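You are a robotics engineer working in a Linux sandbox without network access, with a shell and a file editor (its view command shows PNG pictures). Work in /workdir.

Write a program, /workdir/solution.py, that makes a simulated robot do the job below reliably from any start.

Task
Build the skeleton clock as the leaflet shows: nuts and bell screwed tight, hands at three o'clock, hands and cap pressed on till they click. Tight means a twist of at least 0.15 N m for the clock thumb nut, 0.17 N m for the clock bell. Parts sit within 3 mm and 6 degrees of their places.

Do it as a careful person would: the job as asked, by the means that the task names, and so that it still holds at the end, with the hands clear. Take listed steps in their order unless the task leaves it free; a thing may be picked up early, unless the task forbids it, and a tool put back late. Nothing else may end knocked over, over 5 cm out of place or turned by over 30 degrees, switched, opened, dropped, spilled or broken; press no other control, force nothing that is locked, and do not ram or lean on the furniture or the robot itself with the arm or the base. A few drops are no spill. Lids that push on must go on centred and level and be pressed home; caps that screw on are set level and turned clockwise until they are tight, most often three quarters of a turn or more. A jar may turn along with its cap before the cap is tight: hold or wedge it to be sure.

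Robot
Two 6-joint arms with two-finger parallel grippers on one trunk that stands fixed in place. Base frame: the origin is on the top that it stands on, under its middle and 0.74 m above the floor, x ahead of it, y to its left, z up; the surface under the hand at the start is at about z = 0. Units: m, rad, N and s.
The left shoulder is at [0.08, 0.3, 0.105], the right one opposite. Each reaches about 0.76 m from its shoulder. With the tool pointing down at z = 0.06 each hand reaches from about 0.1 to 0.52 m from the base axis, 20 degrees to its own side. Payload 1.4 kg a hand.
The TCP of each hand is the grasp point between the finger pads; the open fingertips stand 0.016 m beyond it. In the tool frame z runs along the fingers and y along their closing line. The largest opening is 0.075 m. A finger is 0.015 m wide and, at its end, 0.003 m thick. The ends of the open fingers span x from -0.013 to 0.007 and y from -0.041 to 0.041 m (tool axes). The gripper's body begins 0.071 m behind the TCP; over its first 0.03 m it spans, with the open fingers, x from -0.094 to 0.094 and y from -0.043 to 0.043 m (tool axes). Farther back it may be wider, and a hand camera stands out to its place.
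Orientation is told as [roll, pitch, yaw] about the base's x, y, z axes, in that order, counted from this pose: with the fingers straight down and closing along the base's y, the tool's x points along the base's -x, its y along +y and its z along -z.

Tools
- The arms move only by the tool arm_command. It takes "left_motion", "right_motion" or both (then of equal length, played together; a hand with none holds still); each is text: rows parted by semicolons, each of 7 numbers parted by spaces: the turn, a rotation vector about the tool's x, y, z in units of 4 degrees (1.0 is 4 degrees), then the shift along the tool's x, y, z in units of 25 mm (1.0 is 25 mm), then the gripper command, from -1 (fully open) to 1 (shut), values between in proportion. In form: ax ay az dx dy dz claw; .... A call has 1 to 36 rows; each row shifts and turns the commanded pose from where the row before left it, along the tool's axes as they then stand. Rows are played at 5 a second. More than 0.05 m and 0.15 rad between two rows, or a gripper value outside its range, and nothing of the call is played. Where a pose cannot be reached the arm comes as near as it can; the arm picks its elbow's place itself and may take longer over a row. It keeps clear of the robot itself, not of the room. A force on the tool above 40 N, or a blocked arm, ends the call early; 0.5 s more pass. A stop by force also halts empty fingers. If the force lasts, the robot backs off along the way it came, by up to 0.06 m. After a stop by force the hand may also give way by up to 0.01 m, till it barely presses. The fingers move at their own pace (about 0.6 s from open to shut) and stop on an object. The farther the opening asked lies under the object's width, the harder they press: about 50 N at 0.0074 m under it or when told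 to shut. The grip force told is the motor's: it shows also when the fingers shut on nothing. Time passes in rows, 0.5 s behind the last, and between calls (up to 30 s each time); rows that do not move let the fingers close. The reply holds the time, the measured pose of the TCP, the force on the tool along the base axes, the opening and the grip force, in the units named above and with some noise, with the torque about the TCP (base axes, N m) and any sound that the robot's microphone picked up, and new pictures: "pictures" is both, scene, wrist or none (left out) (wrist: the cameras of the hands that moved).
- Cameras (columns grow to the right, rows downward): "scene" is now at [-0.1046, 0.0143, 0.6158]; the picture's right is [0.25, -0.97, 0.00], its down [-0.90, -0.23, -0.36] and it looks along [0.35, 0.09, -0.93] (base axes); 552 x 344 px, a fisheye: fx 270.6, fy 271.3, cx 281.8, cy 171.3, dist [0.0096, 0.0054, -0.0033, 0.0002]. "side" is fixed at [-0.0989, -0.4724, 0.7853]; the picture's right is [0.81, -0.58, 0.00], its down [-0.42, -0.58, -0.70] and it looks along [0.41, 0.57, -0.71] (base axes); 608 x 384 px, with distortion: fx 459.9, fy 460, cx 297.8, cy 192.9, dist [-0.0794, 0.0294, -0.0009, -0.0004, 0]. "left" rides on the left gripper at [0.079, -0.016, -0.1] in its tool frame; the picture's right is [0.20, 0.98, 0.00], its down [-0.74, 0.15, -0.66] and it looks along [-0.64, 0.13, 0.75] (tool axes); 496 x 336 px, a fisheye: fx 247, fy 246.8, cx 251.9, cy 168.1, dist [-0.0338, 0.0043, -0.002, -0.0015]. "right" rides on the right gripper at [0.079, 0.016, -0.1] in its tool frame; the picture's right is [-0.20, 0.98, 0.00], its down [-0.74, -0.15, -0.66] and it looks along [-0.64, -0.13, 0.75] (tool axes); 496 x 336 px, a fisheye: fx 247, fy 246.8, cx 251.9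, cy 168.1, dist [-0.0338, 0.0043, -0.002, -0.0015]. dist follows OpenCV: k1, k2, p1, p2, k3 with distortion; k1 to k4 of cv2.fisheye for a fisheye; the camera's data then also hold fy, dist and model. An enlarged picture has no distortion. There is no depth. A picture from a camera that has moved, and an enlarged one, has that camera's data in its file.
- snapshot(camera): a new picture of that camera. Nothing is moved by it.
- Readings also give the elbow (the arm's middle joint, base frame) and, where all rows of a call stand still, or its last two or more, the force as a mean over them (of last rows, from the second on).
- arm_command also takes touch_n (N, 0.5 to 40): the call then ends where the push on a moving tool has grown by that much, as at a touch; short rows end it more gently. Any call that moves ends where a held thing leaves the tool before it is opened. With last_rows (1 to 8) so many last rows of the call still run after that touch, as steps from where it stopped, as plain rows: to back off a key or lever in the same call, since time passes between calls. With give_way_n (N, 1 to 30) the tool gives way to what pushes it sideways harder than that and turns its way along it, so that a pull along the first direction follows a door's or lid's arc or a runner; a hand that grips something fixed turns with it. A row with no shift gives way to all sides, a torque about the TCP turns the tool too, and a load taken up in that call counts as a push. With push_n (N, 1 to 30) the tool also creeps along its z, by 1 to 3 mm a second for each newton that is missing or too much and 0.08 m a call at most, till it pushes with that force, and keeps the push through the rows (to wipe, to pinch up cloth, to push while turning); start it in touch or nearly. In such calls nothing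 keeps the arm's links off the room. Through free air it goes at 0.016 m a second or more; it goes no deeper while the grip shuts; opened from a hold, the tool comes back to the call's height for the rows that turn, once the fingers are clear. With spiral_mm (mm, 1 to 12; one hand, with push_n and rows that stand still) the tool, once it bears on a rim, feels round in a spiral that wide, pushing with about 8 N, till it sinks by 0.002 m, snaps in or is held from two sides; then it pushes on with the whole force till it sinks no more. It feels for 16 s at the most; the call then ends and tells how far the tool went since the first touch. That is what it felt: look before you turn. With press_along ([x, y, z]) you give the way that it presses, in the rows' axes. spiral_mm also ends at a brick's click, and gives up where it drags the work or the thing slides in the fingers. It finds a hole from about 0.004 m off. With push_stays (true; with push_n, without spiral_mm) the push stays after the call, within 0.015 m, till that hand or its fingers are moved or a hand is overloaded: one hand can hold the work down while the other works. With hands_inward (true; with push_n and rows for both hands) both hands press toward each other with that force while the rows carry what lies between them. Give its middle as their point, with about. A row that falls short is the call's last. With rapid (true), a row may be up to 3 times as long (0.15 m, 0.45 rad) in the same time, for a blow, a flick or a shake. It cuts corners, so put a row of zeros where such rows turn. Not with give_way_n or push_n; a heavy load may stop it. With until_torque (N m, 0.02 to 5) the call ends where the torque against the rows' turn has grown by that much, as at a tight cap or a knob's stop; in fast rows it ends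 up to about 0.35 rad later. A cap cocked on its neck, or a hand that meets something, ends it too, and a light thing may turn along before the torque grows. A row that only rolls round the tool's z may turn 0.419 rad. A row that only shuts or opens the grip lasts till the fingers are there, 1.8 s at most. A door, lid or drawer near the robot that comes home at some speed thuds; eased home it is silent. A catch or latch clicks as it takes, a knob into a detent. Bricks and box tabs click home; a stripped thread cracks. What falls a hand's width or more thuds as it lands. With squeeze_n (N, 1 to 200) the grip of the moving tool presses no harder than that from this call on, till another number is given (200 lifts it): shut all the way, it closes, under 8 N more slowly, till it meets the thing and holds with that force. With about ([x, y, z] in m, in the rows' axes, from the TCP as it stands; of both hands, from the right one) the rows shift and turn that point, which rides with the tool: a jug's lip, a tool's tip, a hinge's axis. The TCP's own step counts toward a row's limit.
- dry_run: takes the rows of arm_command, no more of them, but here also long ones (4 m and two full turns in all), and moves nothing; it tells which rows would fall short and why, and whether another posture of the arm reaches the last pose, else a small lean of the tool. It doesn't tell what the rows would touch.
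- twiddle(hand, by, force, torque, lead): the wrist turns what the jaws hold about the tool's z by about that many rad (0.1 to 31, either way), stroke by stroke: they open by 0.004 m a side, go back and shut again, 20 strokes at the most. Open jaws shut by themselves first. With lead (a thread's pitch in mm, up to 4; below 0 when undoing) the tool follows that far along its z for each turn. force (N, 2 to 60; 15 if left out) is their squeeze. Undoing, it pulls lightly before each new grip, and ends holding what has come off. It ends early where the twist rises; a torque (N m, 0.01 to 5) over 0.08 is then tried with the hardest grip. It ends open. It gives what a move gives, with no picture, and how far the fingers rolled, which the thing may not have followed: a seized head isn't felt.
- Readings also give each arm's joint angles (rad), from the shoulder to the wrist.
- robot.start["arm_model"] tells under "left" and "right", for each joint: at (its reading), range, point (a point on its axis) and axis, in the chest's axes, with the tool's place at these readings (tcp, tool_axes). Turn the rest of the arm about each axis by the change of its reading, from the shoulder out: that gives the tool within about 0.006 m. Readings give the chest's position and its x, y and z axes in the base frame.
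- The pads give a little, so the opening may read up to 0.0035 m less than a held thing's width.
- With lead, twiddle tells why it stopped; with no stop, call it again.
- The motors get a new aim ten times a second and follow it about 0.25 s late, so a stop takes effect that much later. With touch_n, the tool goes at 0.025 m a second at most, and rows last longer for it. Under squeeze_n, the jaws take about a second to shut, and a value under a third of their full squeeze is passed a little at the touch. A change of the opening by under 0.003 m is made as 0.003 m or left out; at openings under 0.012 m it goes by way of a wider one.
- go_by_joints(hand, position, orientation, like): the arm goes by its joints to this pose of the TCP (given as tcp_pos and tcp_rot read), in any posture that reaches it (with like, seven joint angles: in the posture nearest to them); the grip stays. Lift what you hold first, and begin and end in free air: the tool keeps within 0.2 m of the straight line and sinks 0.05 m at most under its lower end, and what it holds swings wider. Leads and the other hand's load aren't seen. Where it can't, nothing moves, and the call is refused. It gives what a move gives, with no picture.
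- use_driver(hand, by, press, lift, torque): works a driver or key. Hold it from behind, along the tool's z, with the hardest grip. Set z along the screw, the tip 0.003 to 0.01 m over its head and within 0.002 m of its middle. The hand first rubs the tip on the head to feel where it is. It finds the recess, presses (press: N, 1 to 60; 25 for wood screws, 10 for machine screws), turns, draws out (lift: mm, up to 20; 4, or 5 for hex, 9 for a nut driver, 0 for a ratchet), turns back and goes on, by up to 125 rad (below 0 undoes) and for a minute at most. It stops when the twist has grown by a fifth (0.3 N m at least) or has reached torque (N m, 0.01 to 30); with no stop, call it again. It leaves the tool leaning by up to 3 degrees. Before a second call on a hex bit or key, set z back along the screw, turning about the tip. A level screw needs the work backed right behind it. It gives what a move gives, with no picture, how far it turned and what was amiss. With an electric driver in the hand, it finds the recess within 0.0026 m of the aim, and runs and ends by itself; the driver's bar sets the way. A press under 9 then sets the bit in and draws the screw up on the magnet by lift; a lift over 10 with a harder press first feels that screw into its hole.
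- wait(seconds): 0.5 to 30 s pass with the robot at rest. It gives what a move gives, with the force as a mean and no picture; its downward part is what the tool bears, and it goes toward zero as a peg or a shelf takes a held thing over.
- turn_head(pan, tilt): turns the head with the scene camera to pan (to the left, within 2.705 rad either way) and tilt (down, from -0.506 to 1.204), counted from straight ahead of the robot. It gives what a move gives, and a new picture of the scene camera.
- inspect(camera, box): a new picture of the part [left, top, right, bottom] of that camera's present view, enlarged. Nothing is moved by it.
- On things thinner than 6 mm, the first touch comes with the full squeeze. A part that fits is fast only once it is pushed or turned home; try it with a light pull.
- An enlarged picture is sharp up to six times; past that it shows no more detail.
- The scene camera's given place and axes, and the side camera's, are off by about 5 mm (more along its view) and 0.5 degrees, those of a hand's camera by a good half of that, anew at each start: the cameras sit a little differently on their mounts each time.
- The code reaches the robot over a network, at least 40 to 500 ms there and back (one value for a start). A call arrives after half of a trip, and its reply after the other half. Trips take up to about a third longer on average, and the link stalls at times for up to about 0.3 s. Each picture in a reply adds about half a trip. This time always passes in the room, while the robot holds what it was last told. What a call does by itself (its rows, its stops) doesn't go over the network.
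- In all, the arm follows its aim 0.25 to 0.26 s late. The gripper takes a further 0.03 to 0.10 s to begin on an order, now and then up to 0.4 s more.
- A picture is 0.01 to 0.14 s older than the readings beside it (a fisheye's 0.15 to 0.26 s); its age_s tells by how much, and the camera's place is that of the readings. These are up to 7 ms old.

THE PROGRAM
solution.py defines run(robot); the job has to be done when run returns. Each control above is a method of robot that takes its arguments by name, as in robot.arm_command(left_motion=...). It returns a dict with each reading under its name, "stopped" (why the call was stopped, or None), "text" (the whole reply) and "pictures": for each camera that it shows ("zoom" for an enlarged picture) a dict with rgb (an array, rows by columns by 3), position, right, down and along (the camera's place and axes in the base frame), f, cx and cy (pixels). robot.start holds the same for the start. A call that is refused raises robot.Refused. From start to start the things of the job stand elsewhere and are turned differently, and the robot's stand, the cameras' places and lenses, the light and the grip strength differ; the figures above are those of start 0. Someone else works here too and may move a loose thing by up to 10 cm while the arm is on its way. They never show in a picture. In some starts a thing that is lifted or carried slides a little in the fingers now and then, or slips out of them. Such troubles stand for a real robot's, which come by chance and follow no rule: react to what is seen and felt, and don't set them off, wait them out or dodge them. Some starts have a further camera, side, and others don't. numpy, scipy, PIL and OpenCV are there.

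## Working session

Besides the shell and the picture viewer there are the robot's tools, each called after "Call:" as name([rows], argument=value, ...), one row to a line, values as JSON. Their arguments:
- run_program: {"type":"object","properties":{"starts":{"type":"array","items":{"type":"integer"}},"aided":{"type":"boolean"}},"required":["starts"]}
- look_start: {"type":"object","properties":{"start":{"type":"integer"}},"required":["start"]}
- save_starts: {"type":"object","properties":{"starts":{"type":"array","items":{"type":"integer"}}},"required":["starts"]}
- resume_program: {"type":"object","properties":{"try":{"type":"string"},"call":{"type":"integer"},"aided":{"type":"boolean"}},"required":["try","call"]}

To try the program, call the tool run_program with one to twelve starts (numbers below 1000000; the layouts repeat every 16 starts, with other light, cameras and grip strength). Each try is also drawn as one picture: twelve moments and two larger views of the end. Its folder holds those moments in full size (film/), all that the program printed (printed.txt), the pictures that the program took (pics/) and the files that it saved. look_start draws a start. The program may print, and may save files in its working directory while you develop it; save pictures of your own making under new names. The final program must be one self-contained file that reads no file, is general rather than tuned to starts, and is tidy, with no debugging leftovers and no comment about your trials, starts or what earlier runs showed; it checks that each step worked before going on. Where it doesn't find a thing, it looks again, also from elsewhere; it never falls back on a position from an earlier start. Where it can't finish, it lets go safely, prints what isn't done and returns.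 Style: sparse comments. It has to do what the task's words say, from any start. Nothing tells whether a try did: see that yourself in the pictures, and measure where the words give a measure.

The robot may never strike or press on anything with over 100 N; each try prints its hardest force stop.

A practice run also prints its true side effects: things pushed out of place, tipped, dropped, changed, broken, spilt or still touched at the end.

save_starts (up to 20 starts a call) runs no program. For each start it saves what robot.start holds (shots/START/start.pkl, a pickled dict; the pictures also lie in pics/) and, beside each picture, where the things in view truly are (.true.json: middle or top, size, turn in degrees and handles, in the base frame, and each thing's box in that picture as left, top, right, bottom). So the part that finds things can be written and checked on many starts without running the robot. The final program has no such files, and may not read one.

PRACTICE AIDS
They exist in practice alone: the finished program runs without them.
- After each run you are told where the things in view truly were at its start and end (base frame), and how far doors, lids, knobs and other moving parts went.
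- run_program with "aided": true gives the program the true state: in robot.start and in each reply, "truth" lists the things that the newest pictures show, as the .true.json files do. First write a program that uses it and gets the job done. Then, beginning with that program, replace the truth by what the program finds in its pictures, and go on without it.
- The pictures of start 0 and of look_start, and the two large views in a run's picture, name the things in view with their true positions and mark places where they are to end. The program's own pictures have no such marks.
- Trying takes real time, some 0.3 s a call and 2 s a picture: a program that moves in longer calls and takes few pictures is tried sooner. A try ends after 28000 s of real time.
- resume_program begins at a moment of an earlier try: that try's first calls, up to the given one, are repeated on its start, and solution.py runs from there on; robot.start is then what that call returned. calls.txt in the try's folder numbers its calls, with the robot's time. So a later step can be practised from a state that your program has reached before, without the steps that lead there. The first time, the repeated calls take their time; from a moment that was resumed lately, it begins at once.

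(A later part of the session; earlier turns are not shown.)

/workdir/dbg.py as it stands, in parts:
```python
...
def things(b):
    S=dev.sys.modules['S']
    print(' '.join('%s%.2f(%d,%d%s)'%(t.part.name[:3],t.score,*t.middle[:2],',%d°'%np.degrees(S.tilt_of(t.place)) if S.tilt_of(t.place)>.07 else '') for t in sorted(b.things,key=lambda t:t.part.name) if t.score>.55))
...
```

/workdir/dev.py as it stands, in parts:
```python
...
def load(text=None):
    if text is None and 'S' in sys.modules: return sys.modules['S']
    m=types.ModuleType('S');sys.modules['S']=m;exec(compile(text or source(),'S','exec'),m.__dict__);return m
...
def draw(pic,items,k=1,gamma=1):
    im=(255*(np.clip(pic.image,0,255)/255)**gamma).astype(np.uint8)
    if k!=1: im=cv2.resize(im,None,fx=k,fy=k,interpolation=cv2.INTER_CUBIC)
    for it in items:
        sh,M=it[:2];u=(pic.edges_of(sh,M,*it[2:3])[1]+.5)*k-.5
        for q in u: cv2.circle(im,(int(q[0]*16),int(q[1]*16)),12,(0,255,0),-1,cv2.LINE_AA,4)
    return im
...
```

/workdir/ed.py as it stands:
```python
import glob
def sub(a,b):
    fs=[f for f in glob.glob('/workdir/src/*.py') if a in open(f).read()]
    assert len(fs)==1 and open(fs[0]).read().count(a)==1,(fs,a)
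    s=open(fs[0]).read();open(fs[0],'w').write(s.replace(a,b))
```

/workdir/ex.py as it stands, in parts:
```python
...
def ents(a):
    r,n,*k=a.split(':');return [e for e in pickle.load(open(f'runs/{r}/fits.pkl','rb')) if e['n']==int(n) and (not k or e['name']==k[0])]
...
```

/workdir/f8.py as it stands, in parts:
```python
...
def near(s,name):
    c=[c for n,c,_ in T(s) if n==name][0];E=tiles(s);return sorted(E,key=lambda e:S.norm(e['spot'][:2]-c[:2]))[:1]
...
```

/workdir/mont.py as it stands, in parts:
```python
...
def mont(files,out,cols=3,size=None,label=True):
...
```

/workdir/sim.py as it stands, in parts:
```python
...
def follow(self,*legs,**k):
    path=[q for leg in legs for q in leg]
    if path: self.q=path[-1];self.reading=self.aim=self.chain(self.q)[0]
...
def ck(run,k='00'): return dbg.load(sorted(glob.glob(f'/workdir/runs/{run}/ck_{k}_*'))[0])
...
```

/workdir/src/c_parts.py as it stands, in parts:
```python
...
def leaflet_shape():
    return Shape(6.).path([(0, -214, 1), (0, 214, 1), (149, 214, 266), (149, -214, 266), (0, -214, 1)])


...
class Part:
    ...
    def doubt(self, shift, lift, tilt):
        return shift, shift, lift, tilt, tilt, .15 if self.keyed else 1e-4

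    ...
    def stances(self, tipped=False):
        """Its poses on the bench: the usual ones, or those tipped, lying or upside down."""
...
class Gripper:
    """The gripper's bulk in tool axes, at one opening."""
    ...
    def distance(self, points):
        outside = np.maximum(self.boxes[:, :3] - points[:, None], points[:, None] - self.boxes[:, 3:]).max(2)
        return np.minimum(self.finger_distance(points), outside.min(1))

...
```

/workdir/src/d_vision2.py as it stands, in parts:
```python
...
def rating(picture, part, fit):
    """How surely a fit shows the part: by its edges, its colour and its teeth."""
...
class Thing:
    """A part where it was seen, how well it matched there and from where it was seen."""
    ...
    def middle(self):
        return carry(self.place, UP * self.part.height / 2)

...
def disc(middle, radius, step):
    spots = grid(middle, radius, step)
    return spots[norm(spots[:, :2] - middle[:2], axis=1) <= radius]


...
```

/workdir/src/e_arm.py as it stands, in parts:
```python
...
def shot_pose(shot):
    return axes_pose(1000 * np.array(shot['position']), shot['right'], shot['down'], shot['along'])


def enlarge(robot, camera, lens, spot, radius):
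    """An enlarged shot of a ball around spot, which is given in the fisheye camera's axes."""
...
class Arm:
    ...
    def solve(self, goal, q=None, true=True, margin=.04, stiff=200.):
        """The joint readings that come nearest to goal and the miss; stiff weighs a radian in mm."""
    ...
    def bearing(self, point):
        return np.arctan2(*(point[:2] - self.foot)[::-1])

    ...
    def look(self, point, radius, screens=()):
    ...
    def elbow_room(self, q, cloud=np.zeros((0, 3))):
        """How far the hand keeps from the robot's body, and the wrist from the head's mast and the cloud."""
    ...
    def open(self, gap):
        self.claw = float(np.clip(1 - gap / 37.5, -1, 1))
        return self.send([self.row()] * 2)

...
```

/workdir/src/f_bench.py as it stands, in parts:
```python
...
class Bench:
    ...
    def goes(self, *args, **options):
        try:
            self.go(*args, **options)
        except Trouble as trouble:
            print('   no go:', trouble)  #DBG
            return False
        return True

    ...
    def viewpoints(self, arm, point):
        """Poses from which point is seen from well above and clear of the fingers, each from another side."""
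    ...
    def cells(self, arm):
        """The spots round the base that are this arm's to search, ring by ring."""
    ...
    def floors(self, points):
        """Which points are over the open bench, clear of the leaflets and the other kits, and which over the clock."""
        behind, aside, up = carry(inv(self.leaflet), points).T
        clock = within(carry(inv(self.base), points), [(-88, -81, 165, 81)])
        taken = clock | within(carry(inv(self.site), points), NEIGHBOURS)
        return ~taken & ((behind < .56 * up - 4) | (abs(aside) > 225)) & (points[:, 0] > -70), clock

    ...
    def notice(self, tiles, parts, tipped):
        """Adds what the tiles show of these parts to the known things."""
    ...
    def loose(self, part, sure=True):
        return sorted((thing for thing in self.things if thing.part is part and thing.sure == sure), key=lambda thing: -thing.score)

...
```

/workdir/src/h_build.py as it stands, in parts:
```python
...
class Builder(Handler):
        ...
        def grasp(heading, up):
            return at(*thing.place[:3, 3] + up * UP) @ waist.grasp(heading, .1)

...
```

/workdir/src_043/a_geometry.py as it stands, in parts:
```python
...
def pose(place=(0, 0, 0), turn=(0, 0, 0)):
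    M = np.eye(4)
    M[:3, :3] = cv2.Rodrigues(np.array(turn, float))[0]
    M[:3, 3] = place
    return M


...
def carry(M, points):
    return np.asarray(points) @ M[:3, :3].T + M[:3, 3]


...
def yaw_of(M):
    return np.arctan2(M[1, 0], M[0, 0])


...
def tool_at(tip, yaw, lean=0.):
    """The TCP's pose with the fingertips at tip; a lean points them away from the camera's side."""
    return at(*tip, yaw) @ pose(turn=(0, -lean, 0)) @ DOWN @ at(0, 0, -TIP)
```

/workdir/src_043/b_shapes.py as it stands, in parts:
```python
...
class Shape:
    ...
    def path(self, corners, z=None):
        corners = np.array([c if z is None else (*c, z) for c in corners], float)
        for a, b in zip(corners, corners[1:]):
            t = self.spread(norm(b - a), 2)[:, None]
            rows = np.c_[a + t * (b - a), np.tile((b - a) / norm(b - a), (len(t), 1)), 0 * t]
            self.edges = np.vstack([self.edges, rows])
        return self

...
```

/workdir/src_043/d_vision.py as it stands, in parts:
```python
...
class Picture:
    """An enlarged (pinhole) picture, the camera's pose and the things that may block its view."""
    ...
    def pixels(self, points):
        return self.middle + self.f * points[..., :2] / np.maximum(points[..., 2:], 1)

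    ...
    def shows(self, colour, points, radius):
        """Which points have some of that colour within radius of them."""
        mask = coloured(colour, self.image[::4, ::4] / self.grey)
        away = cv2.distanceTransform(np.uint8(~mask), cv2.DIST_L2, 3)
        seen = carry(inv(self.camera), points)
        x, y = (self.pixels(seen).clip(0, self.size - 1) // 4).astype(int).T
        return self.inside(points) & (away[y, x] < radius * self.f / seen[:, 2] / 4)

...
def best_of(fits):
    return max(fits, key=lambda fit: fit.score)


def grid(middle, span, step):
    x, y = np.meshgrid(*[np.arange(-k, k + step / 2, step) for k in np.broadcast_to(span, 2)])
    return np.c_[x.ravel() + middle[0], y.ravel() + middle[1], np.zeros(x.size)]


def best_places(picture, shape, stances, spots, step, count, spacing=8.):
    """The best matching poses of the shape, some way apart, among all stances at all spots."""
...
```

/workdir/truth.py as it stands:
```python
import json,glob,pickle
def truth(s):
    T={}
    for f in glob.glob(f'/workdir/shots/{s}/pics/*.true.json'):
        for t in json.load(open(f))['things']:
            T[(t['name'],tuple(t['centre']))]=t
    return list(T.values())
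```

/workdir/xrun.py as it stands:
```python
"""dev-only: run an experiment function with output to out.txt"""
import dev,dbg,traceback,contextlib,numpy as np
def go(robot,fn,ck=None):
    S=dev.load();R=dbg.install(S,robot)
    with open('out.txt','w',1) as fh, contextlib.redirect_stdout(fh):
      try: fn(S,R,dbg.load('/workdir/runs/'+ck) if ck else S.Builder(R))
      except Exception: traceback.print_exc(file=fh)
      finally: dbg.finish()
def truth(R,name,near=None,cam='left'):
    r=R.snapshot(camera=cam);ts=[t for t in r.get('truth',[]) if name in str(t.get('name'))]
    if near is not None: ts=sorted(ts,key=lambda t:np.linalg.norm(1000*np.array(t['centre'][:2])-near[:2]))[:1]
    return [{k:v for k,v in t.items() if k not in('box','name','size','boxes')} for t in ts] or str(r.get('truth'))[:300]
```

View /workdir/v/a.png

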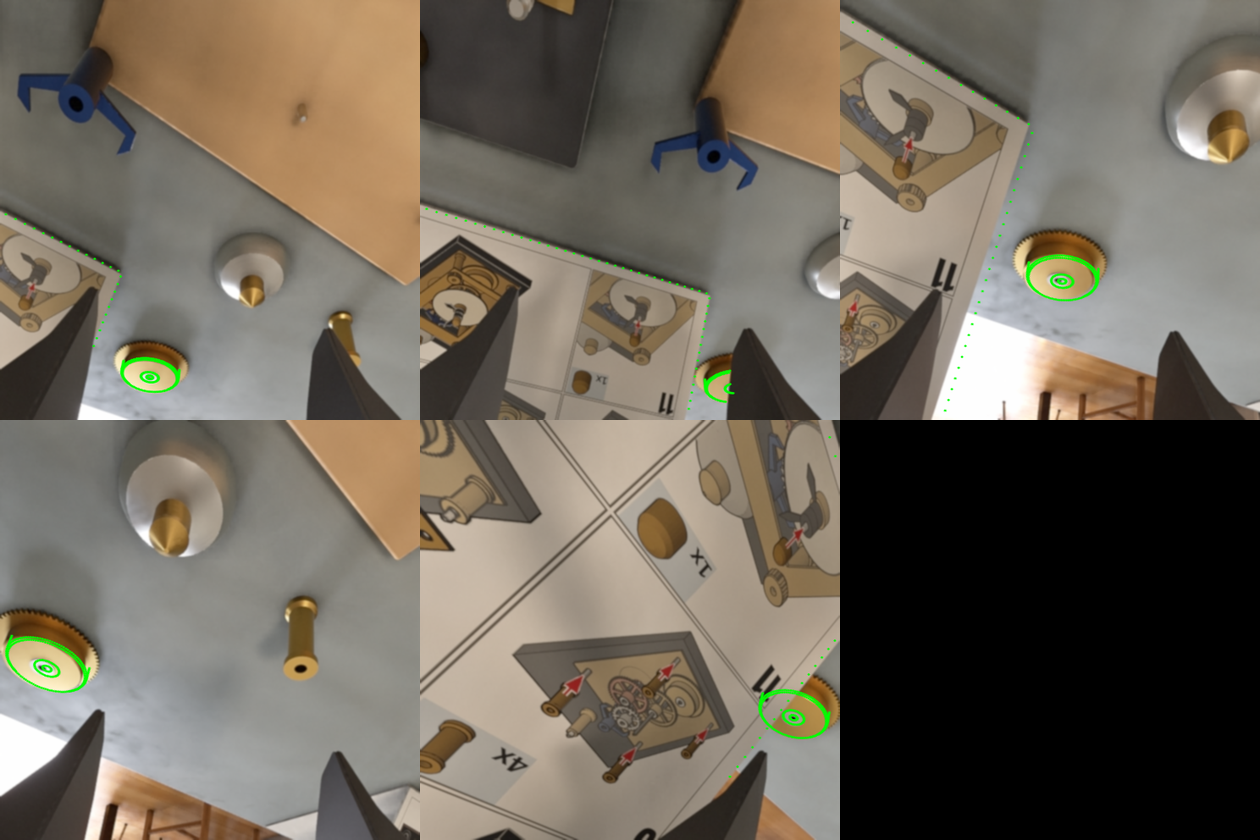

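```bash
cd /workdir; cat > a1.py <<'E'
import sim,numpy as np
S=sim.S
b=sim.ck('044_start77');A=b.left
t=b.loose(S.BARREL)[0]
cloud=b.cloud(A,t)
for h in (-.9,-.75,-.6,-.45,-.3,-.15):
  for lean in (.55,.6,.65,.7):
    tool=S.at(*t.place[:3,3])@S.BARREL.waist.grasp(A.bearing(t.middle)+h,lean)
    q,m=A.solve(tool,margin=.02)
    if m>1: continue
    out=[]
    for gap in 64,58:
        G=S.Gripper(gap);near=S.carry(S.inv(tool),cloud);d=G.distance(near);i=d.argmin()
        out+=[round(d[i],1),near[i].round(),cloud[i].round()]
    print(h,lean,q.round(2),*out)
E
export OMP_NUM_THREADS=1 OPENBLAS_NUM_THREADS=1; python a1.py | head -70; ls runs/011*/ | head -30; ls v | head -100
```

```text
-0.75 0.7 [-0.45  1.06  0.72  0.87  1.04 -0.69] -2.4 [-88. -66. -69.] [596. 434. 132.] 0.6 [-88. -66. -69.] [596. 434. 132.]
-0.6 0.65 [-0.42  1.03  0.77  0.83  1.16 -0.54] -2.6 [ 97. -29. -94.] [464. 508.  38.] -2.6 [ 97. -29. -94.] [464. 508.  38.]
-0.6 0.7 [-0.43  0.97  0.9   0.71  1.13 -0.53] -5.1 [ 94. -25. -96.] [465. 511.  36.] -5.1 [ 94. -25. -96.] [465. 511.  36.]
-0.45 0.6 [-0.4   1.04  0.74  0.84  1.27 -0.39] -0.7 [-63. -67. -89.] [596. 434. 132.] 2.3 [-63. -67. -89.] [596. 434. 132.]
-0.45 0.65 [-0.4   0.97  0.89  0.71  1.25 -0.39] -3.0 [  97.  -12. -100.] [463. 504.  43.] -3.0 [  97.  -12. -100.] [463. 504.  43.]
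-0.45 0.7 [-0.41  0.91  1.02  0.6   1.22 -0.38] -8.6 [  91.  -12. -104.] [463. 504.  43.] -8.6 [  91.  -12. -104.] [463. 504.  43.]
-0.3 0.6 [-0.38  0.99  0.83  0.77  1.36 -0.25] -3.7 [ -6. -64. -70.] [570. 434.  84.] -1.1 [  6. -64. -64.] [563. 434.  72.]
-0.3 0.65 [-0.38  0.93  0.97  0.64  1.35 -0.24] -3.7 [-10. -64. -69.] [570. 434.  84.] -2.9 [  97.   10. -100.] [463. 504.  43.]
-0.3 0.7 [-0.39  0.87  1.09  0.52  1.33 -0.24] -8.5 [  92.   10. -104.] [463. 504.  43.] -8.5 [  92.   10. -104.] [463. 504.  43.]
-0.15 0.55 [-0.36  1.05  0.7   0.86  1.46 -0.11] -8.3 [ -6. -59. -82.] [576. 434.  96.] -6.2 [ -6. -59. -82.] [576. 434.  96.]
-0.15 0.6 [-0.36  0.97  0.88  0.72  1.45 -0.11] -8.8 [-11. -59. -81.] [576. 434.  96.] -7.4 [  2. -57. -75.] [570. 434.  84.]
-0.15 0.65 [-0.36  0.9   1.02  0.6   1.45 -0.11] -10.6 [ -3. -57. -75.] [570. 434.  84.] -7.6 [ -3. -57. -75.] [570. 434.  84.]
-0.15 0.7 [-0.37  0.85  1.14  0.48  1.44 -0.1 ] -10.6 [ -7. -57. -74.] [570. 434.  84.] -7.6 [ -7. -57. -74.] [570. 434.  84.]
cal.pkl
calls.txt
film
film.png
log.pkl
pics
printed.txt
solution.py
a.jpg
a.png
b.png
c0.pkl
c12.pkl
c14.pkl
c18.pkl
c19.pkl
c21.pkl
c24.pkl
c25.pkl
c26.pkl
c29.pkl
c7.pkl
d1.jpg
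m.png
o0
o1
r0.pkl
r12.pkl
r14.pkl
r18.pkl
r19.pkl
r21.pkl
r24.pkl
r25.pkl
r26.pkl
r29.pkl
r7.pkl
scene0.png
scene1.png
side0.png
side1.png
```

```bash
cd /workdir; grep -l "Gripper" *.py | xargs ls -lt | head -20; cat g5.py | head -30; cat harness.py | head -60; cat start0/pics/000_side.json | head -30
```

```text
-rw-r--r-- 1 agent agent  527 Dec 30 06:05 a1.py
-rw-r--r-- 1 agent agent 1590 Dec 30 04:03 t1.py
-rw-r--r-- 1 agent agent 1102 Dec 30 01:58 ex.py
-rw-r--r-- 1 agent agent 1018 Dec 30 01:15 q5.py
-rw-r--r-- 1 agent agent  587 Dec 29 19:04 t7.py
-rw-r--r-- 1 agent agent  786 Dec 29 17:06 fits.py
-rw-r--r-- 1 agent agent  623 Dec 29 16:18 off.py
from g4 import *
ps=pics('dial');us=np.array([(191,231),(185,236),(193,236),(196,212)])*k
def dial(q,ticks=True):
    s=S.Shape(1.).ring(q['rb'],17).ring(q['rh'],17).ring(q['rh'],q['z']).tube(q['rh'],q['z'],17).ring(48,q['z']).ring(q['Rl'],q['z'],printed=True).rod(48,q['z']-2,q['z'])
    return s
par=dict(rb=2.85,rh=10.4,z=8,Rl=44.4)
Ms=[S.at(*(back(p,u,25)-[0,0,17])) for p,u in zip(ps,us)]
Ms=[S.Fit(dial(par),M,[p],[5,5,5,.05,.05,.001],3).pose for p,M in zip(ps,Ms)]
par,Ms=bundle(S,dial,par,list(par),ps,Ms,[4,4,4,.05,.05,1e-4],(1,.6,.3,.1,0));print([S.twist(M) for M in Ms])
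X,Y=np.meshgrid(np.arange(50,-50,-.2),np.arange(50,-50,-.2),indexing='ij');ims=[]
for p,M in list(zip(ps,Ms))[2:3]:
    u=p.pixels(S.carry(S.inv(p.camera)@M,np.dstack([X,Y,0*X+par['z']]))).astype(np.float32);ims.append(cv2.remap(p.image,u,None,cv2.INTER_LINEAR).astype(np.uint8))
ims+=[draw(p,[(dial(par),M)]) for p,M in list(zip(ps,Ms))[2:]]
print(np.array([back(ps[3],np.array(u)*k,z,2,Ms[3]) for u in[(101,118),(133,116),(217,100),(249,97)] for z in(6,)]))
# fingers
F=[e for e in log if e['tag'].startswith('fing')]
for e in F:
    p=S.Picture(e['shot'],e['eye']);print(e['tag'],e['gap'],p.f)
e=F[3];p=S.Picture(e['shot'],e['eye'])
print(np.array([back(p,np.array(u)*k,6,0) for u in[(128,145),(142,151),(120,153),(58,286),(0,356),(138,270),(125,378),(250,167),(236,170),(260,177),(315,322),(360,378)]]))
mont(ims+[(255*(F[3]['shot']['rgb']/255)**.6).astype(np.uint8)],'v/a.png',4)
import dev,pickle,numpy as np,cv2,time,os
class Rec:
    """wraps the robot: counts calls, prints sounds, stops and (aided) true changes"""
    def __init__(s,robot,verbose=True): s._r=robot;s.start=robot.start;s.Refused=robot.Refused;s.n=0;s.verbose=verbose;s.T=[];s.track(robot.start)
    def track(s,r):
        hands=[1000*np.array(r[k+'_tcp_pos']) for k in('left','right') if r.get(k+'_grasp_force',0)>5] if 'left_tcp_pos' in r else getattr(s,'hands',[])
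        s.hands=hands;now=[t for t in r.get('truth') or [] if 'centre' in t]
        for t in now: t['c']=1000*np.array(t['centre'])
        fresh=[]
        for t in now:
            o=[o for o in s.T if o['name']==t['name'] and np.linalg.norm(o['c']-t['c'])<3.5 and abs(o.get('tilt',0)-t.get('tilt',0))<6]
            if not o: fresh.append(t)
        for t in fresh:
            if any(np.linalg.norm(h-t['c'])<55 for h in hands): continue
            same=[o for o in s.T if o['name']==t['name']]
            if len(same)>=(4 if 'pillar' in t['name'] or 'nut' in t['name'] else 1): print('   TRUE',s.n,t['name'][-12:],t['c'].round().astype(int),'tilt',t.get('tilt'),'yaw',t.get('yaw'))
            s.T.append(t)
    def __getattr__(s,k):
        if k.startswith('_'): raise AttributeError(k)
        f=getattr(s._r,k)
        def g(**a):
            r=f(**a);s.n+=1
            if k!='dry_run': s.track(r)
            st=r.get('stopped') or ''
            if r.get('heard') or 'left the tool' in st or 'passed its limit' in st or 'blocked' in st:
                h='left' if 'left_motion' in a else 'right'
                print('   EVENT',s.n,r.get('heard'),st[:80],(1000*np.array(r.get(h+'_tcp_pos',[0]))).round())
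            return r
        return g
LOG=[]
def keep(tag,pic,**k):
    LOG.append(dict(tag=tag,shot=pic.shot,camera=pic.camera,**k))
def patch(S):
    o=S.Picture.__init__
    def init(s,shot,*a,**k): o(s,shot,*a,**k);s.shot=shot
    S.Picture.__init__=init
def save(): pickle.dump(LOG,open('log.pkl','wb'))
{"position": [-0.0989, -0.4724, 0.7853], "right": [0.8136, -0.5814, 0.0], "down": [-0.4156, -0.5817, -0.6993], "along": [0.4065, 0.5689, -0.7149], "f": 459.9, "cx": 297.8, "cy": 192.9, "fy": 460.0, "dist": [-0.0794, 0.0294, -0.0009, -0.0004, 0], "model": "radial", "age_s": 0.029}
```

```bash
cd /workdir; cat > solution.py <<'E'
import sys; sys.path.insert(0,'/workdir')
import xrun,dbg,numpy as np,pickle
def main(S,R,b):
    A=b.left;log=[]
    lens=R.turn_head(pan=.3,tilt=.8)['pictures']['scene'];eye=S.shot_pose(lens)
    tip=np.array([400,230,150.]);ray=tip-S.UP*-60-eye[:3,3]
    yaw=np.arctan2(ray[1],ray[0]);lean=np.arctan2(-ray[2],np.hypot(*ray[:2]))
    for gap,roll in((75,0),(30,0),(0,0),(75,1.57),(75,-1.57),(75,.8)):
        A.open(gap)
        goal=S.tool_at(tip,yaw,lean)@S.at(0,0,0,roll)
        q,m=A.solve(goal);print(m,q)
        A.follow(list(np.linspace(A.q,q,12)[1:]),fine=False);R.wait(seconds=1)
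        shot=S.enlarge(R,'scene',lens,S.carry(S.inv(eye)@A.tool,(0,0,-60)),130)
        log.append((shot,A.tool,A.gap))
    pickle.dump(log,open('g.pkl','wb'))
def run(robot): xrun.go(robot,main)
E
```

```text
(no output)
```

Call:
run_program(starts=[77])

```text
start 77: the program ran to its end; ended at 43 s after 25 calls; force stops 0; side effects: none; picture: runs/045_start77/film.png
truly, at the start (base frame, m): spring barrel middle [0.615, 0.491, 0.008], turned -99.0 degrees; large brass wheel middle [0.061, 0.532, 0.017], turned -171.0 degrees; copper wheel middle [0.254, 0.542, 0.029], turned -169.0 degrees; steel escape wheel middle [0.132, 0.377, 0.021], turned -21.0 degrees; blue anchor middle [0.419, 0.367, 0.031], turned 97.0 degrees; clock pillar middle [0.098, 0.455, 0.022], turned -65.0 degrees; clock pillar middle [0.472, 0.586, 0.022], turned 134.0 degrees; clock pillar middle [0.166, 0.61, 0.022], turned 100.0 degrees; clock pillar middle [0.342, 0.337, 0.022], turned -88.0 degrees; front plate middle [0.398, 0.062, 0.014], turned -90.0 degrees; enamel clock face middle [0.438, -0.126, 0.015], turned -82.0 degrees; clock thumb nut middle [0.124, 0.144, 0.007], turned -160.0 degrees; clock thumb nut middle [0.159, 0.062, 0.007], turned -57.0 degrees; clock thumb nut middle [0.23, 0.086, 0.007], turned 143.0 degrees; clock thumb nut middle [0.076, 0.013, 0.007], turned -154.0 degrees; short hour hand middle [0.271, -0.076, 0.005], turned -68.0 degrees
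truly, at the end (base frame, m): spring barrel middle [0.615, 0.491, 0.008], turned -99.0 degrees; large brass wheel middle [0.061, 0.532, 0.017], turned -171.0 degrees; copper wheel middle [0.254, 0.542, 0.029], turned -169.0 degrees; steel escape wheel middle [0.132, 0.377, 0.021], turned -21.0 degrees; blue anchor middle [0.419, 0.367, 0.031], turned 97.0 degrees; clock pillar middle [0.098, 0.455, 0.022], turned -65.0 degrees; clock pillar middle [0.472, 0.586, 0.022], turned 134.0 degrees; clock pillar middle [0.166, 0.61, 0.022], turned 100.0 degrees; clock pillar middle [0.342, 0.337, 0.022], turned -88.0 degrees; front plate middle [0.398, 0.062, 0.014], turned -90.0 degrees; enamel clock face middle [0.438, -0.126, 0.015], turned -82.0 degrees; clock thumb nut middle [0.124, 0.144, 0.007], turned -160.0 degrees; clock thumb nut middle [0.159, 0.062, 0.007], turned -57.0 degrees; clock thumb nut middle [0.23, 0.086, 0.007], turned 143.0 degrees; clock thumb nut middle [0.076, 0.013, 0.007], turned -154.0 degrees; short hour hand middle [0.271, -0.076, 0.005], turned -68.0 degrees
```

```bash
cd /workdir; cat runs/045_start77/out.txt | head; cat > a3.py <<'E'
import dev,pickle,numpy as np,cv2,mont,itertools
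S=dev.load()
ims=[]
for shot,tool,gap in pickle.load(open('runs/045_start77/g.pkl','rb')):
    p=S.Picture(shot,S.shot_pose(shot));im=(255*(shot['rgb']/255)**.5).astype(np.uint8).copy()
    G=S.Gripper(gap);px=lambda P:p.pixels(S.carry(S.inv(p.camera)@tool,np.array(P,float))).round().astype(int)
    for b in G.boxes:
        c=list(itertools.product(*zip(b[:3],b[3:])))
        for i,j in itertools.combinations(range(8),2):
            if bin(i^j).count('1')==1: cv2.line(im,*map(tuple,px([c[i],c[j]])),(0,255,0),1)
    for k in 1,-1:
        for xs in G.BACK,[7]*7:
            for th in G.THICK,[0]*7:
                cv2.polylines(im,[px([(x,k*(gap/2+t),z) for x,t,z in zip(xs,th,G.LEVELS)])],False,(255,255,0),1)
    ims.append(im)
mont.mont(ims,'v/a.png',3,500)
E
python a3.py
```

```text
0.009552500822954313 [ 0.37 -0.1   1.85  0.85  2.03  0.65]
0.009552500822954313 [ 0.37 -0.1   1.85  0.85  2.03  0.65]
0.009552500822954313 [ 0.37 -0.1   1.85  0.85  2.03  0.65]
6.857543598011867e-05 [ 0.56 -0.03  1.89  0.84  2.12 -0.73]
20.752783518749155 [ 0.25 -0.35  2.17  0.71  1.93  2.02]
0.007243972325470646 [ 0.47 -0.03  1.81  0.87  2.08 -0.06]
```

View /workdir/v/a.png

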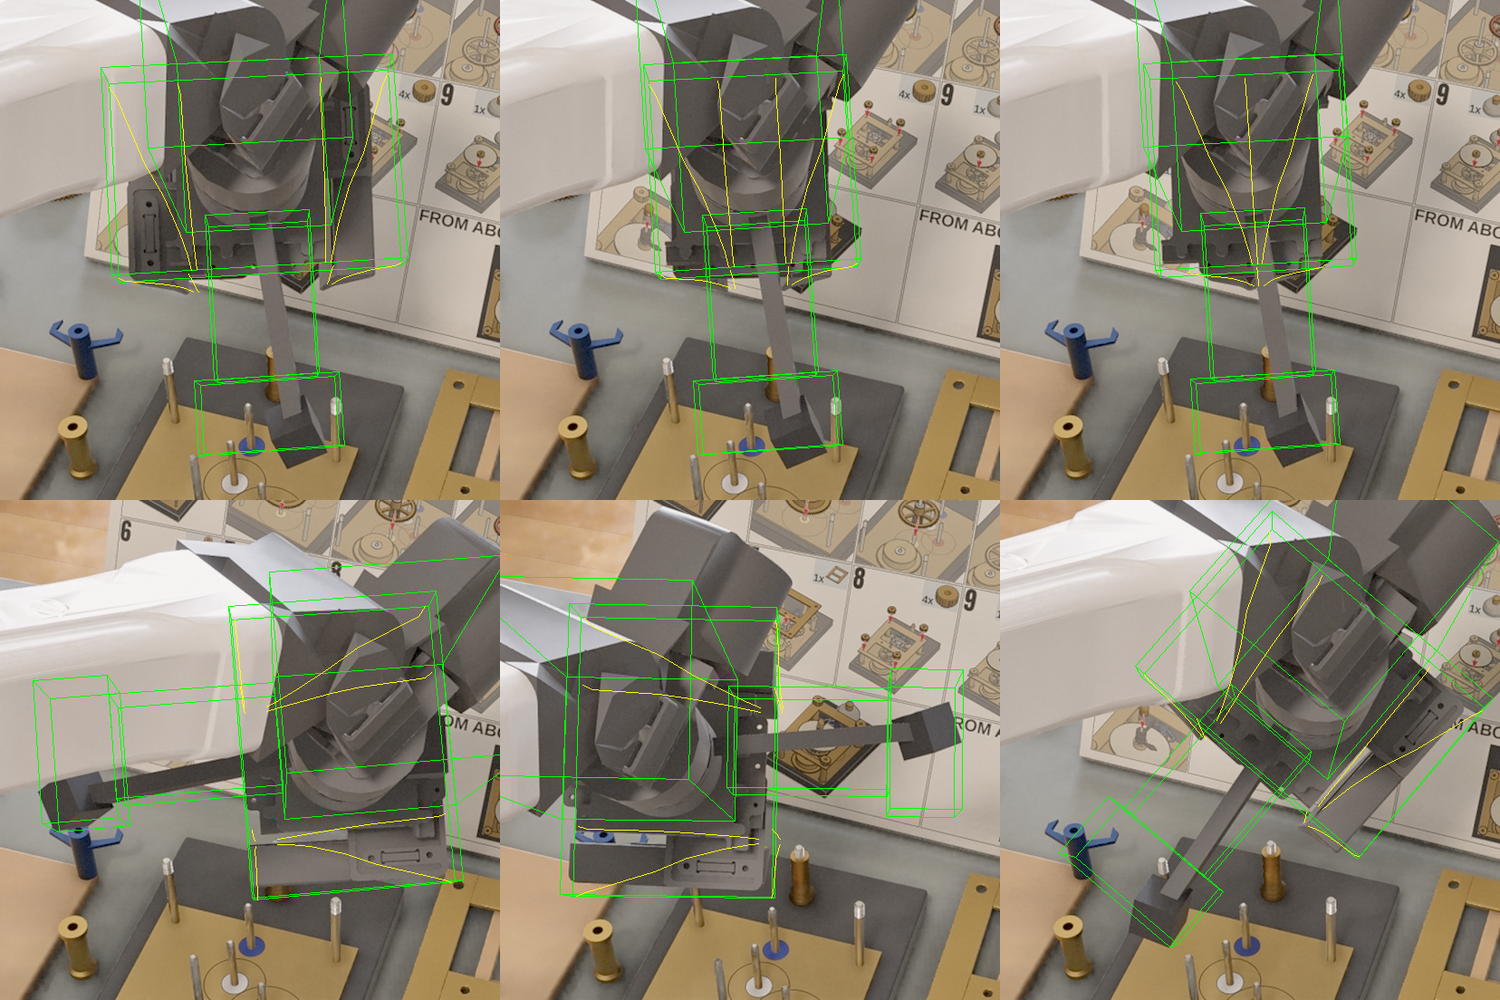

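```bash
cd /workdir; cat > a2.py <<'E'
import sim,ex,dev,pickle,mont,numpy as np,cv2
S=sim.S
b=sim.ck('044_start76');A=b.left
L=pickle.load(open('runs/044_start76/fits.pkl','rb'))
P=np.array([643,372,22.])
print(b.base[:3,3],b.leaflet[:3,3],S.yaw_of(b.leaflet),A.errors[16:],S.carry(S.inv(b.leaflet),P),S.carry(S.inv(b.site),P),b.floors(P[None]))
print([s.round() for s in b.cells(A) if np.linalg.norm(s-P)<200])
ims=[]
for e in L:
    if e['name']=='tile' and np.linalg.norm(e['spot'][:2]-P[:2])<130:
        print(e['spot'].round());ims.append(dev.draw(ex.pic(e),[(S.leaflet_shape(),b.leaflet),(S.PILLAR.shape,S.at(*P[:2]))],gamma=.75))
ims.append(cv2.imread('runs/044_start76/film.png')[600:1000,0:640,::-1][:,100:500])
mont.mont(ims[:6],'v/a.png',3,420)
E
python a2.py; grep -n "examine pillar" runs/044_start76/out.txt | awk 'NR%3==0' | head -30; grep -h "pillar" shots/12/pics/*scene*.true.json | head -3 | cut -c1-100; python -c "
import truth" 
```

```text
[291.91 134.37  25.  ] [535.65 117.75   0.  ] 0.053637368249152745 [ 2.    4.53 -2.03] [120.83 248.13  22.  ] [351.84 236.52  -3.  ] (array([ True]), array([False]))
[array([492., 361.,  15.]), array([492., 249.,  15.]), array([596., 361.,  15.]), array([573., 471.,  15.]), array([700., 361.,  15.])]
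[596. 361.  15.]
[573. 471.  15.]
12:   0164_examine pillar 0.91/0 [-0.8 -1.7 4.1 0.1 -0.3 -0.0] tilt1
15:   0170_examine pillar 0.73/0 [-0.6 -1.0 46.6 -179.0 0.0 0.8] tilt178
18:   0176_examine pillar 0.90/0 [-0.1 -0.8 0.6 -0.2 0.0 0.0] tilt0
29:   0201_examine pillar 0.33/0 [0.6 -11.8 8.3 -14.9 -10.4 135.2] tilt20
32:   0207_examine pillar 0.27/0 [-1.2 0.3 33.1 177.9 -0.0 7.0] tilt151
35:   0213_examine pillar 0.12/0 [-0.4 -5.0 44.3 177.6 0.0 -1.0] tilt46
244:   0473_examine pillar 0.87/0 [-3.5 -3.5 45.0 -108.5 -142.4 -12.6] tilt91
258:   0505_examine pillar 0.86/0 [0.4 -3.0 0.5 6.4 8.9 -89.8] tilt2
292:   0612_examine pillar 0.38/0 [-0.7 -0.6 0.7 0.3 -0.6 0.0] tilt1
303:   0780_examine pillar 0.31/0 [-6.2 -2.2 1.0 6.4 28.2 68.9] tilt28
307:   0831_examine pillar 0.30/0 [-5.4 -8.8 -1.5 3.7 -1.5 0.0] tilt109
{"time_s": 0.0, "things": [{"name": "spring barrel", "centre": [0.375, 0.45, 0.018], "size": [0.066,
```

View /workdir/v/a.png

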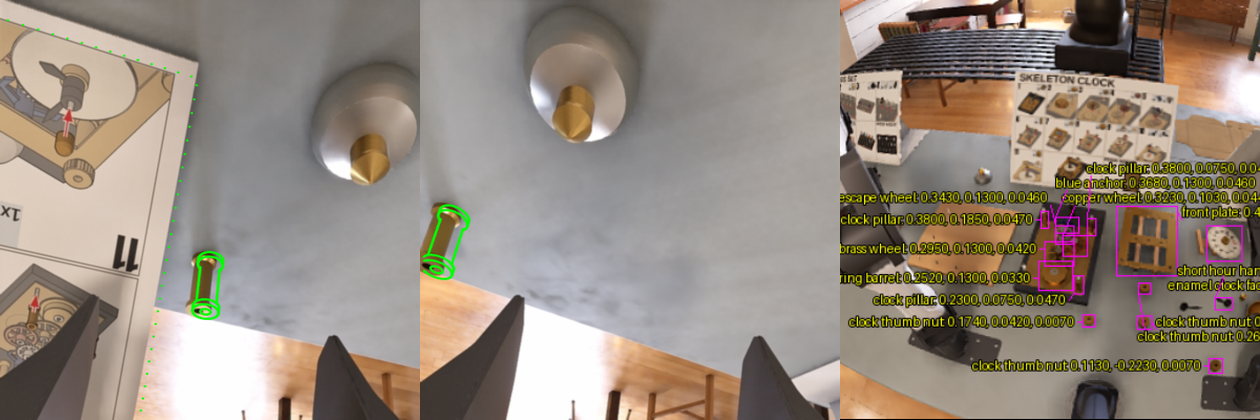

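```bash
cd /workdir; cat > a2.py <<'E'
import sim,ex,dev,pickle,mont,numpy as np,cv2
S=sim.S
b=sim.ck('044_start76');A=b.left
L=pickle.load(open('runs/044_start76/fits.pkl','rb'))
P=np.array([643,372,22.]);ims=[]
for e in L:
    if e['name']=='tile' and np.linalg.norm(e['spot'][:2]-P[:2])<130:
        p=ex.pic(e);part=S.PILLAR;print('cam',p.camera[:3,3].round(),p.f)
        spots=S.disc(e['spot'],90,2.5);spots=spots[b.floors(spots+10*S.UP)[0]]
        print(len(spots),np.linalg.norm(spots-P,axis=1).min())
        sp=spots[p.shows(part.colour,spots+S.UP*22,28)];print(len(sp))
        for m,M in S.best_places(p,part.rough,part.stances(),sp,2.5,6,14):
            f=S.Fit(part.shape,M,[p],part.doubt(4,6,.04),2)
            print('%.2f'%m,M[:3,3].round(),f.pose[:3,3].round(),'%.2f %.2f %.2f'%(f.score,f.weakest,S.rating(p,part,f)),f.count)
        for z in(-6,0,6):
          f=S.best_of(S.Fit(part.shape,S.at(*s[:2],z),[p],part.doubt(4,3,.04),2) for s in S.grid(P,12,4));print('best',f.pose[:3,3].round(),f.score,f.weakest,S.rating(p,part,f))
        c=p.pixels(S.carry(S.inv(p.camera),P)).astype(int).clip(60,p.size-60)
        ims+=[dev.draw(p,it,4,.75)[4*c[1]-240:4*c[1]+240,4*c[0]-240:4*c[0]+240] for it in([],[(part.shape,f.pose)])]
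mont.mont(ims,'v/a.png',4,380)
E
python a2.py
```

```text
cam [403. 319. 202.] 497.3
2503 22.038702334766743
1439
0.42 [639. 366.   3.] [645. 368.  -1.] 0.92 0.84 0.92 309
0.23 [521. 323.   3.] [523. 323.   0.] 0.34 0.20 0.09 296
0.20 [589. 356.   3.] [589. 355.   4.] 0.20 0.12 -0.05 307
0.18 [624. 363.   3.] [631. 365.  -2.] 0.32 0.12 0.30 305
0.16 [654. 368.   3.] [649. 368.   3.] 0.38 0.22 0.37 309
0.15 [521. 341.   3.] [521. 339.   2.] 0.14 0.02 -0.11 296
best [646. 368.  -2.] 0.9175326909706669 0.82953333529852 0.9175326909706669
best [645. 368.  -1.] 0.9197143857003838 0.8347449551690896 0.9197143857003838
best [644. 368.   0.] 0.9080908648988174 0.8418129052918134 0.9080908648988174
cam [391. 391. 202.] 497.1
4053 38.45385193692975
1054
0.19 [508. 411.   3.] [510. 412.   1.] 0.23 0.19 0.23 296
0.17 [495. 426.   3.] [496. 425.   2.] 0.29 0.13 0.03 292
0.16 [515. 428.   3.] [516. 429.   1.] 0.19 0.08 -0.06 295
0.16 [525. 416.   3.] [529. 415.  -2.] 0.24 0.20 0.24 298
0.11 [520. 401.   3.] [521. 401.   3.] 0.17 0.05 -0.08 296
0.10 [535. 398.   3.] [536. 398.   4.] 0.08 0.06 -0.17 300
best [647. 367.  -3.] 0.9350698736561665 0.8224481989079222 0.9350698736561665
best [645. 367.  -2.] 0.9332122641689147 0.83291088609784 0.9332122641689147
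best [644. 367.  -1.] 0.9141301750944493 0.8375694074274093 0.9141301750944493
```

```bash
cd /workdir; python - <<'E'
from ed import sub
sub("THICK = [36, 34, 22, 14, 7.5, 4.5, 3]","THICK = [27, 27, 22, 14, 7.5, 4.5, 3]")
sub("wide = max(50, self.half + 36)","wide = max(50, self.half + 27)")
E
cat > a2.py <<'E'
import sim,ex,dev,pickle,mont,numpy as np,cv2
S=sim.S
b=sim.ck('044_start76');A=b.left
t=S.Thing(S.PILLAR,S.at(645,368,0));b.things.append(t)
print(len(list(b.viewpoints(A,t.middle))),len(list(b.viewpoints(A,np.array([596,361,15.])))))
cloud=b.cloud(A,t)
for h in (-.9,-.75,-.6,-.45,-.3,-.15):
  for lean in (.5,.55,.6,.65,.7,.8,.9):
    tool=S.at(*t.place[:3,3])@S.PILLAR.waist.grasp(A.bearing(t.middle)+h,lean)
    q,m=A.solve(tool,margin=.02)
    if m>1: continue
    out=[]
    for gap in 31,:
        G=S.Gripper(gap);near=S.carry(S.inv(tool),cloud);d=G.distance(near);i=d.argmin()
        out+=[round(d[i],1),near[i].round(),cloud[i].round(),round(A.elbow_room(q,cloud))]
    print(h,lean,q.round(2),*out)
E
python a2.py
```

```text
2 1
-0.9 0.8 [-0.25  1.03  0.7   0.91  0.92 -0.9 ] -5.0 [-80. -45. -70.] [611. 338. 156.] 57
-0.9 0.9 [-0.27  0.96  0.89  0.73  0.83 -0.87] 1.0 [-88. -45. -61.] [611. 338. 156.] 57
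-0.75 0.7 [-0.21  1.01  0.7   0.9   1.08 -0.75] -5.9 [-67. -44. -82.] [611. 338. 156.] 44
-0.75 0.8 [-0.23  0.91  0.93  0.7   1.01 -0.72] -8.0 [-88. -40. -79.] [618. 338. 168.] 57
-0.75 0.9 [-0.25  0.84  1.11  0.5   0.93 -0.69] -4.3 [-84. -44. -66.] [611. 338. 156.] 57
-0.6 0.65 [-0.18  0.99  0.73  0.87  1.2  -0.6 ] -4.3 [-45. -46. -83.] [605. 338. 144.] 30
-0.6 0.7 [-0.19  0.93  0.87  0.75  1.17 -0.59] -4.3 [-50. -46. -80.] [605. 338. 144.] 37
-0.6 0.8 [-0.21  0.83  1.09  0.53  1.1  -0.56] -7.8 [-71. -42. -79.] [611. 338. 156.] 48
-0.6 0.9 [-0.23  0.77  1.26  0.33  1.04 -0.53] -7.8 [-80. -42. -71.] [611. 338. 156.] 57
-0.45 0.6 [-0.15  1.    0.7   0.88  1.31 -0.45] -5.4 [-23. -45. -82.] [598. 337. 132.] 16
-0.45 0.65 [-0.16  0.93  0.86  0.75  1.29 -0.44] -5.4 [-28. -45. -81.] [598. 337. 132.] 20
-0.45 0.7 [-0.17  0.87  0.99  0.63  1.26 -0.44] -5.4 [-45. -42. -85.] [605. 338. 144.] 25
-0.45 0.8 [-0.19  0.78  1.2   0.42  1.22 -0.42] -8.0 [-54. -42. -79.] [605. 338. 144.] 38
-0.45 0.9 [-0.2   0.72  1.36  0.22  1.17 -0.39] -10.6 [-76. -39. -76.] [611. 338. 156.] 51
-0.3 0.6 [-0.14  0.96  0.79  0.8   1.4  -0.31] -9.4 [ -6. -41. -80.] [591. 337. 120.] 5
-0.3 0.65 [-0.14  0.88  0.94  0.67  1.39 -0.3 ] -9.4 [-10. -41. -79.] [591. 337. 120.] 9
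-0.3 0.7 [-0.15  0.83  1.06  0.56  1.37 -0.3 ] -9.4 [-15. -41. -78.] [591. 337. 120.] 15
-0.3 0.8 [-0.16  0.74  1.27  0.34  1.34 -0.28] -9.9 [-37. -39. -80.] [598. 337. 132.] 28
-0.3 0.9 [-0.17  0.68  1.43  0.14  1.3  -0.26] -11.8 [-59. -37. -78.] [605. 338. 144.] 42
-0.15 0.6 [-0.12  0.93  0.84  0.76  1.5  -0.16] -7.3 [ -87.  -29. -126.] [638. 340. 204.] -5
-0.15 0.65 [-0.12  0.86  0.98  0.63  1.49 -0.16] -7.4 [ -6. -33. -83.] [591. 337. 120.] -1
-0.15 0.7 [-0.13  0.81  1.1   0.51  1.48 -0.16] -7.9 [-11. -33. -82.] [591. 337. 120.] 5
-0.15 0.8 [-0.13  0.72  1.31  0.3   1.46 -0.15] -13.2 [ -7. -34. -77.] [584. 337. 108.] 19
-0.15 0.9 [-0.14  0.66  1.47  0.09  1.45 -0.14] -13.6 [-15. -34. -76.] [584. 337. 108.] 34
```

```bash
cd /workdir; head -44 runs/044_start76/out.txt | grep -v "examine" | cut -c1-150; grep -n "examine" runs/044_start76/out.txt | head -40 | awk '{print $2,$3,$4}' | uniq -c | head -20; cat > a2.py <<'E'
import sim,ex,dev,pickle,mont,numpy as np,cv2,dbg
S=sim.S
b=sim.ck('044_start76');A=b.left
print([(g.part.name,g.middle.round(),round(g.score,2)) for g in b.ghosts])
L=pickle.load(open('runs/044_start76/fits.pkl','rb'))
tiles=[(e['spot'],ex.pic(e)) for e in L if e['name']=='tile']
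P=np.array([643,372,22.])
tl=[t for t in tiles if np.linalg.norm(t[0]-P)<200]
b.things=[];b.ghosts=[];b.notice(tl,S.LOOSE,False)
print([(g.part.name,g.middle.round(),round(g.score,2)) for g in b.things])
E
python a2.py
```

```text
overlook 0.83 [291.9 134.4  32.3] 0.18
overlook 0.79 [536.6 125.    2.8] 1.34
calibrated left 9 spread 0.87 tips 0.97 [-0.3 -0.8  0.2  0.3 -0.4  0.8  0.2  0.5  1.3  0.2 -0.2  0.4  0.2  0.3  0.6  1.5  0.1  0.3 -0.4] [ 2.   4.5 -2
   no go: there is no clear way
   no go: there is no clear way
overlook 0.85 [388.4 -56.6  16.6] -0.31
   0109_plate front  0.90/736 [0.3 -0.4 2.9 -0.5 -0.2 0.2] tilt1
calibrated right 7 spread 0.86 tips 0.98 [ 0.1 -0.4 -0.2 -0.4  0.3 -0.8  0.4  0.2  0.   0.2 -0.2  0.9 -0.3 -0.5  0.6 -1.2 -0.6  0.4 -0.1] [-8.   5.5 -
   no go: there is no clear way
anc0.75(148,206) bar0.97(370,452) bel0.81(517,412) bra1.02(411,346) cap0.85(276,-290) cop0.98(131,422) dia0.93(423,-250,8°) esc0.99(276,479) fro0.90(3
      2 0158_examine pillar 0.37/0
      3 0164_examine pillar 0.91/0
      3 0170_examine pillar 0.73/0
      3 0176_examine pillar 0.90/0
      3 0183_examine dial 0.93/0
      3 0189_examine cap 0.34/0
      2 0194_examine cap 0.38/0
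      3 0201_examine pillar 0.33/0
      3 0207_examine pillar 0.27/0
      3 0213_examine pillar 0.12/0
      3 0220_examine thumb 0.83/0
      3 0226_examine cap 0.85/0
      3 0473_examine pillar 0.87/0
      3 0505_examine pillar 0.86/0
[('pillar', array([645., 368.,  21.]), np.float64(0.92)), ('cap', array([ 385., -192.,   10.]), np.float64(0.57)), ('cap', array([646., 368.,  12.]), np.float64(0.68)), ('pillar', array([ 119., -222.,   30.]), np.float64(0.69)), ('pillar', array([ 267., -284.,   26.]), np.float64(0.52)), ('pillar', array([366., 271.,  24.]), np.float64(0.5))]
[('brass wheel', array([411., 347.,  27.]), np.float64(1.02)), ('pillar', array([645., 368.,  21.]), np.float64(0.92)), ('bell', array([517., 413.,  20.]), np.float64(0.81)), ('pillar', array([485., 233.,  22.]), np.float64(0.85))]
```

```bash
cd /workdir; cat > a2.py <<'E'
import sim,ex,dev,pickle,mont,numpy as np,cv2,dbg
S=sim.S
b=sim.ck('044_start76')
ims=[]
for e in ex.ents('044_start76:158'):
    p=ex.pic(e);print(p.camera[:3,3].round());ims+=[dev.draw(p,[(S.PILLAR.shape,e['pose']),(S.leaflet_shape(),b.leaflet)],gamma=.75)]
mont.mont(ims,'v/a.png',2,420)
E
python a2.py
```

```text
[413. 435. 203.]
[438. 251. 201.]
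```

View /workdir/v/a.png

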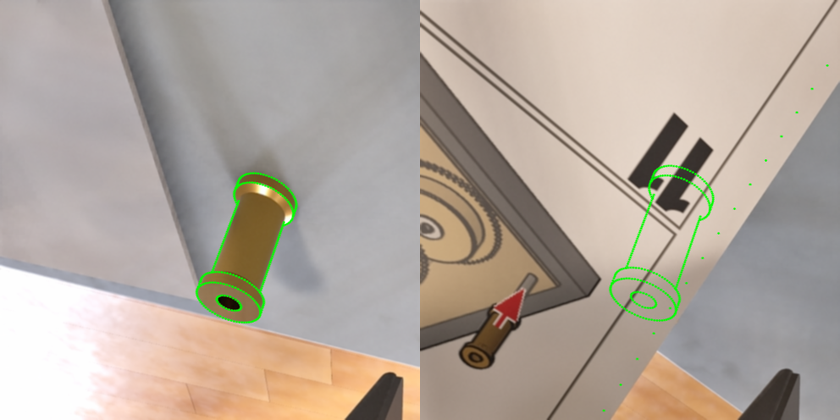

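```bash
cd /workdir; cat > solution.py <<'E'
import sys; sys.path.insert(0,'/workdir')
import xrun,dbg,numpy as np,pickle
def main(S,R,b):
    A=b.left;log=[];b.use(A)
    for tip,yaw,lean in(((470,480,130),-.3,.6),((480,560,130),-.6,.7),((520,480,110),-.5,.7),((440,330,120),0,.5)):
        if b.goes(A,S.tool_at(tip,yaw,lean)):
            p=A.look(S.carry(b.leaflet,(90,214,90)),230);log.append((p.shot,p.camera))
    pickle.dump(log,open('g.pkl','wb'))
def run(robot): xrun.go(robot,main,'044_start76/ck_00_226.pkl')
E
```

```text
(no output)
```

Call:
resume_program(try="044_start76", call=226, aided=true)

```text
start 76: the program ran to its end; ended at 535 s after 8 calls; force stops 0; side effects: none; picture: runs/046_start76/film.png
truly, at the start (base frame, m): spring barrel middle [0.375, 0.45, 0.018], turned -90.0 degrees; large brass wheel middle [0.416, 0.343, 0.027], turned -130.0 degrees; copper wheel middle [0.137, 0.422, 0.019], turned -39.0 degrees; steel escape wheel middle [0.281, 0.477, 0.031], turned 14.0 degrees; blue anchor middle [0.154, 0.206, 0.021], turned 120.0 degrees; clock pillar middle [0.445, 0.56, 0.022], turned -54.0 degrees; clock pillar middle [0.65, 0.364, 0.022], turned 164.0 degrees; clock pillar middle [0.488, 0.228, 0.022], turned -135.0 degrees; clock pillar middle [0.209, 0.537, 0.022], turned 177.0 degrees; front plate middle [0.4, -0.061, 0.014], turned -90.0 degrees; enamel clock face middle [0.426, -0.255, 0.01], turned -171.0 degrees; clock thumb nut middle [0.174, 0.042, 0.007], turned 35.0 degrees; clock thumb nut middle [0.188, -0.068, 0.007], turned 67.0 degrees; clock thumb nut middle [0.267, -0.062, 0.007], turned -150.0 degrees; clock thumb nut middle [0.113, -0.223, 0.007], turned -101.0 degrees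; short hour hand middle [0.264, -0.244, 0.005], turned 69.0 degrees
truly, at the end (base frame, m): spring barrel middle [0.375, 0.45, 0.018], turned -90.0 degrees; large brass wheel middle [0.416, 0.343, 0.027], turned -130.0 degrees; copper wheel middle [0.137, 0.422, 0.019], turned -39.0 degrees; steel escape wheel middle [0.281, 0.477, 0.031], turned 14.0 degrees; blue anchor middle [0.154, 0.206, 0.021], turned 120.0 degrees; clock pillar middle [0.445, 0.56, 0.022], turned -54.0 degrees; clock pillar middle [0.65, 0.364, 0.022], turned 164.0 degrees; clock pillar middle [0.488, 0.228, 0.022], turned -135.0 degrees; clock pillar middle [0.209, 0.537, 0.022], turned 177.0 degrees; front plate middle [0.4, -0.061, 0.014], turned -90.0 degrees; enamel clock face middle [0.426, -0.255, 0.01], turned -171.0 degrees; clock thumb nut middle [0.174, 0.042, 0.007], turned 35.0 degrees; clock thumb nut middle [0.188, -0.068, 0.007], turned 67.0 degrees; clock thumb nut middle [0.267, -0.062, 0.007], turned -150.0 degrees; clock thumb nut middle [0.113, -0.223, 0.007], turned -101.0 degrees; short hour hand middle [0.264, -0.244, 0.005], turned 69.0 degrees
```

```bash
cd /workdir; cat runs/046_start76/out.txt; cat > a2.py <<'E'
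import sim,ex,dev,pickle,mont,numpy as np,cv2,dbg
S=sim.S
b=sim.ck('044_start76')
ims=[dev.draw(S.Picture(s,c),[(S.leaflet_shape(),b.leaflet)],gamma=.75) for s,c in pickle.load(open('runs/046_start76/g.pkl','rb'))]
mont.mont(ims,'v/a.png',2,496)
E
python a2.py
```

```text
(no output)
```

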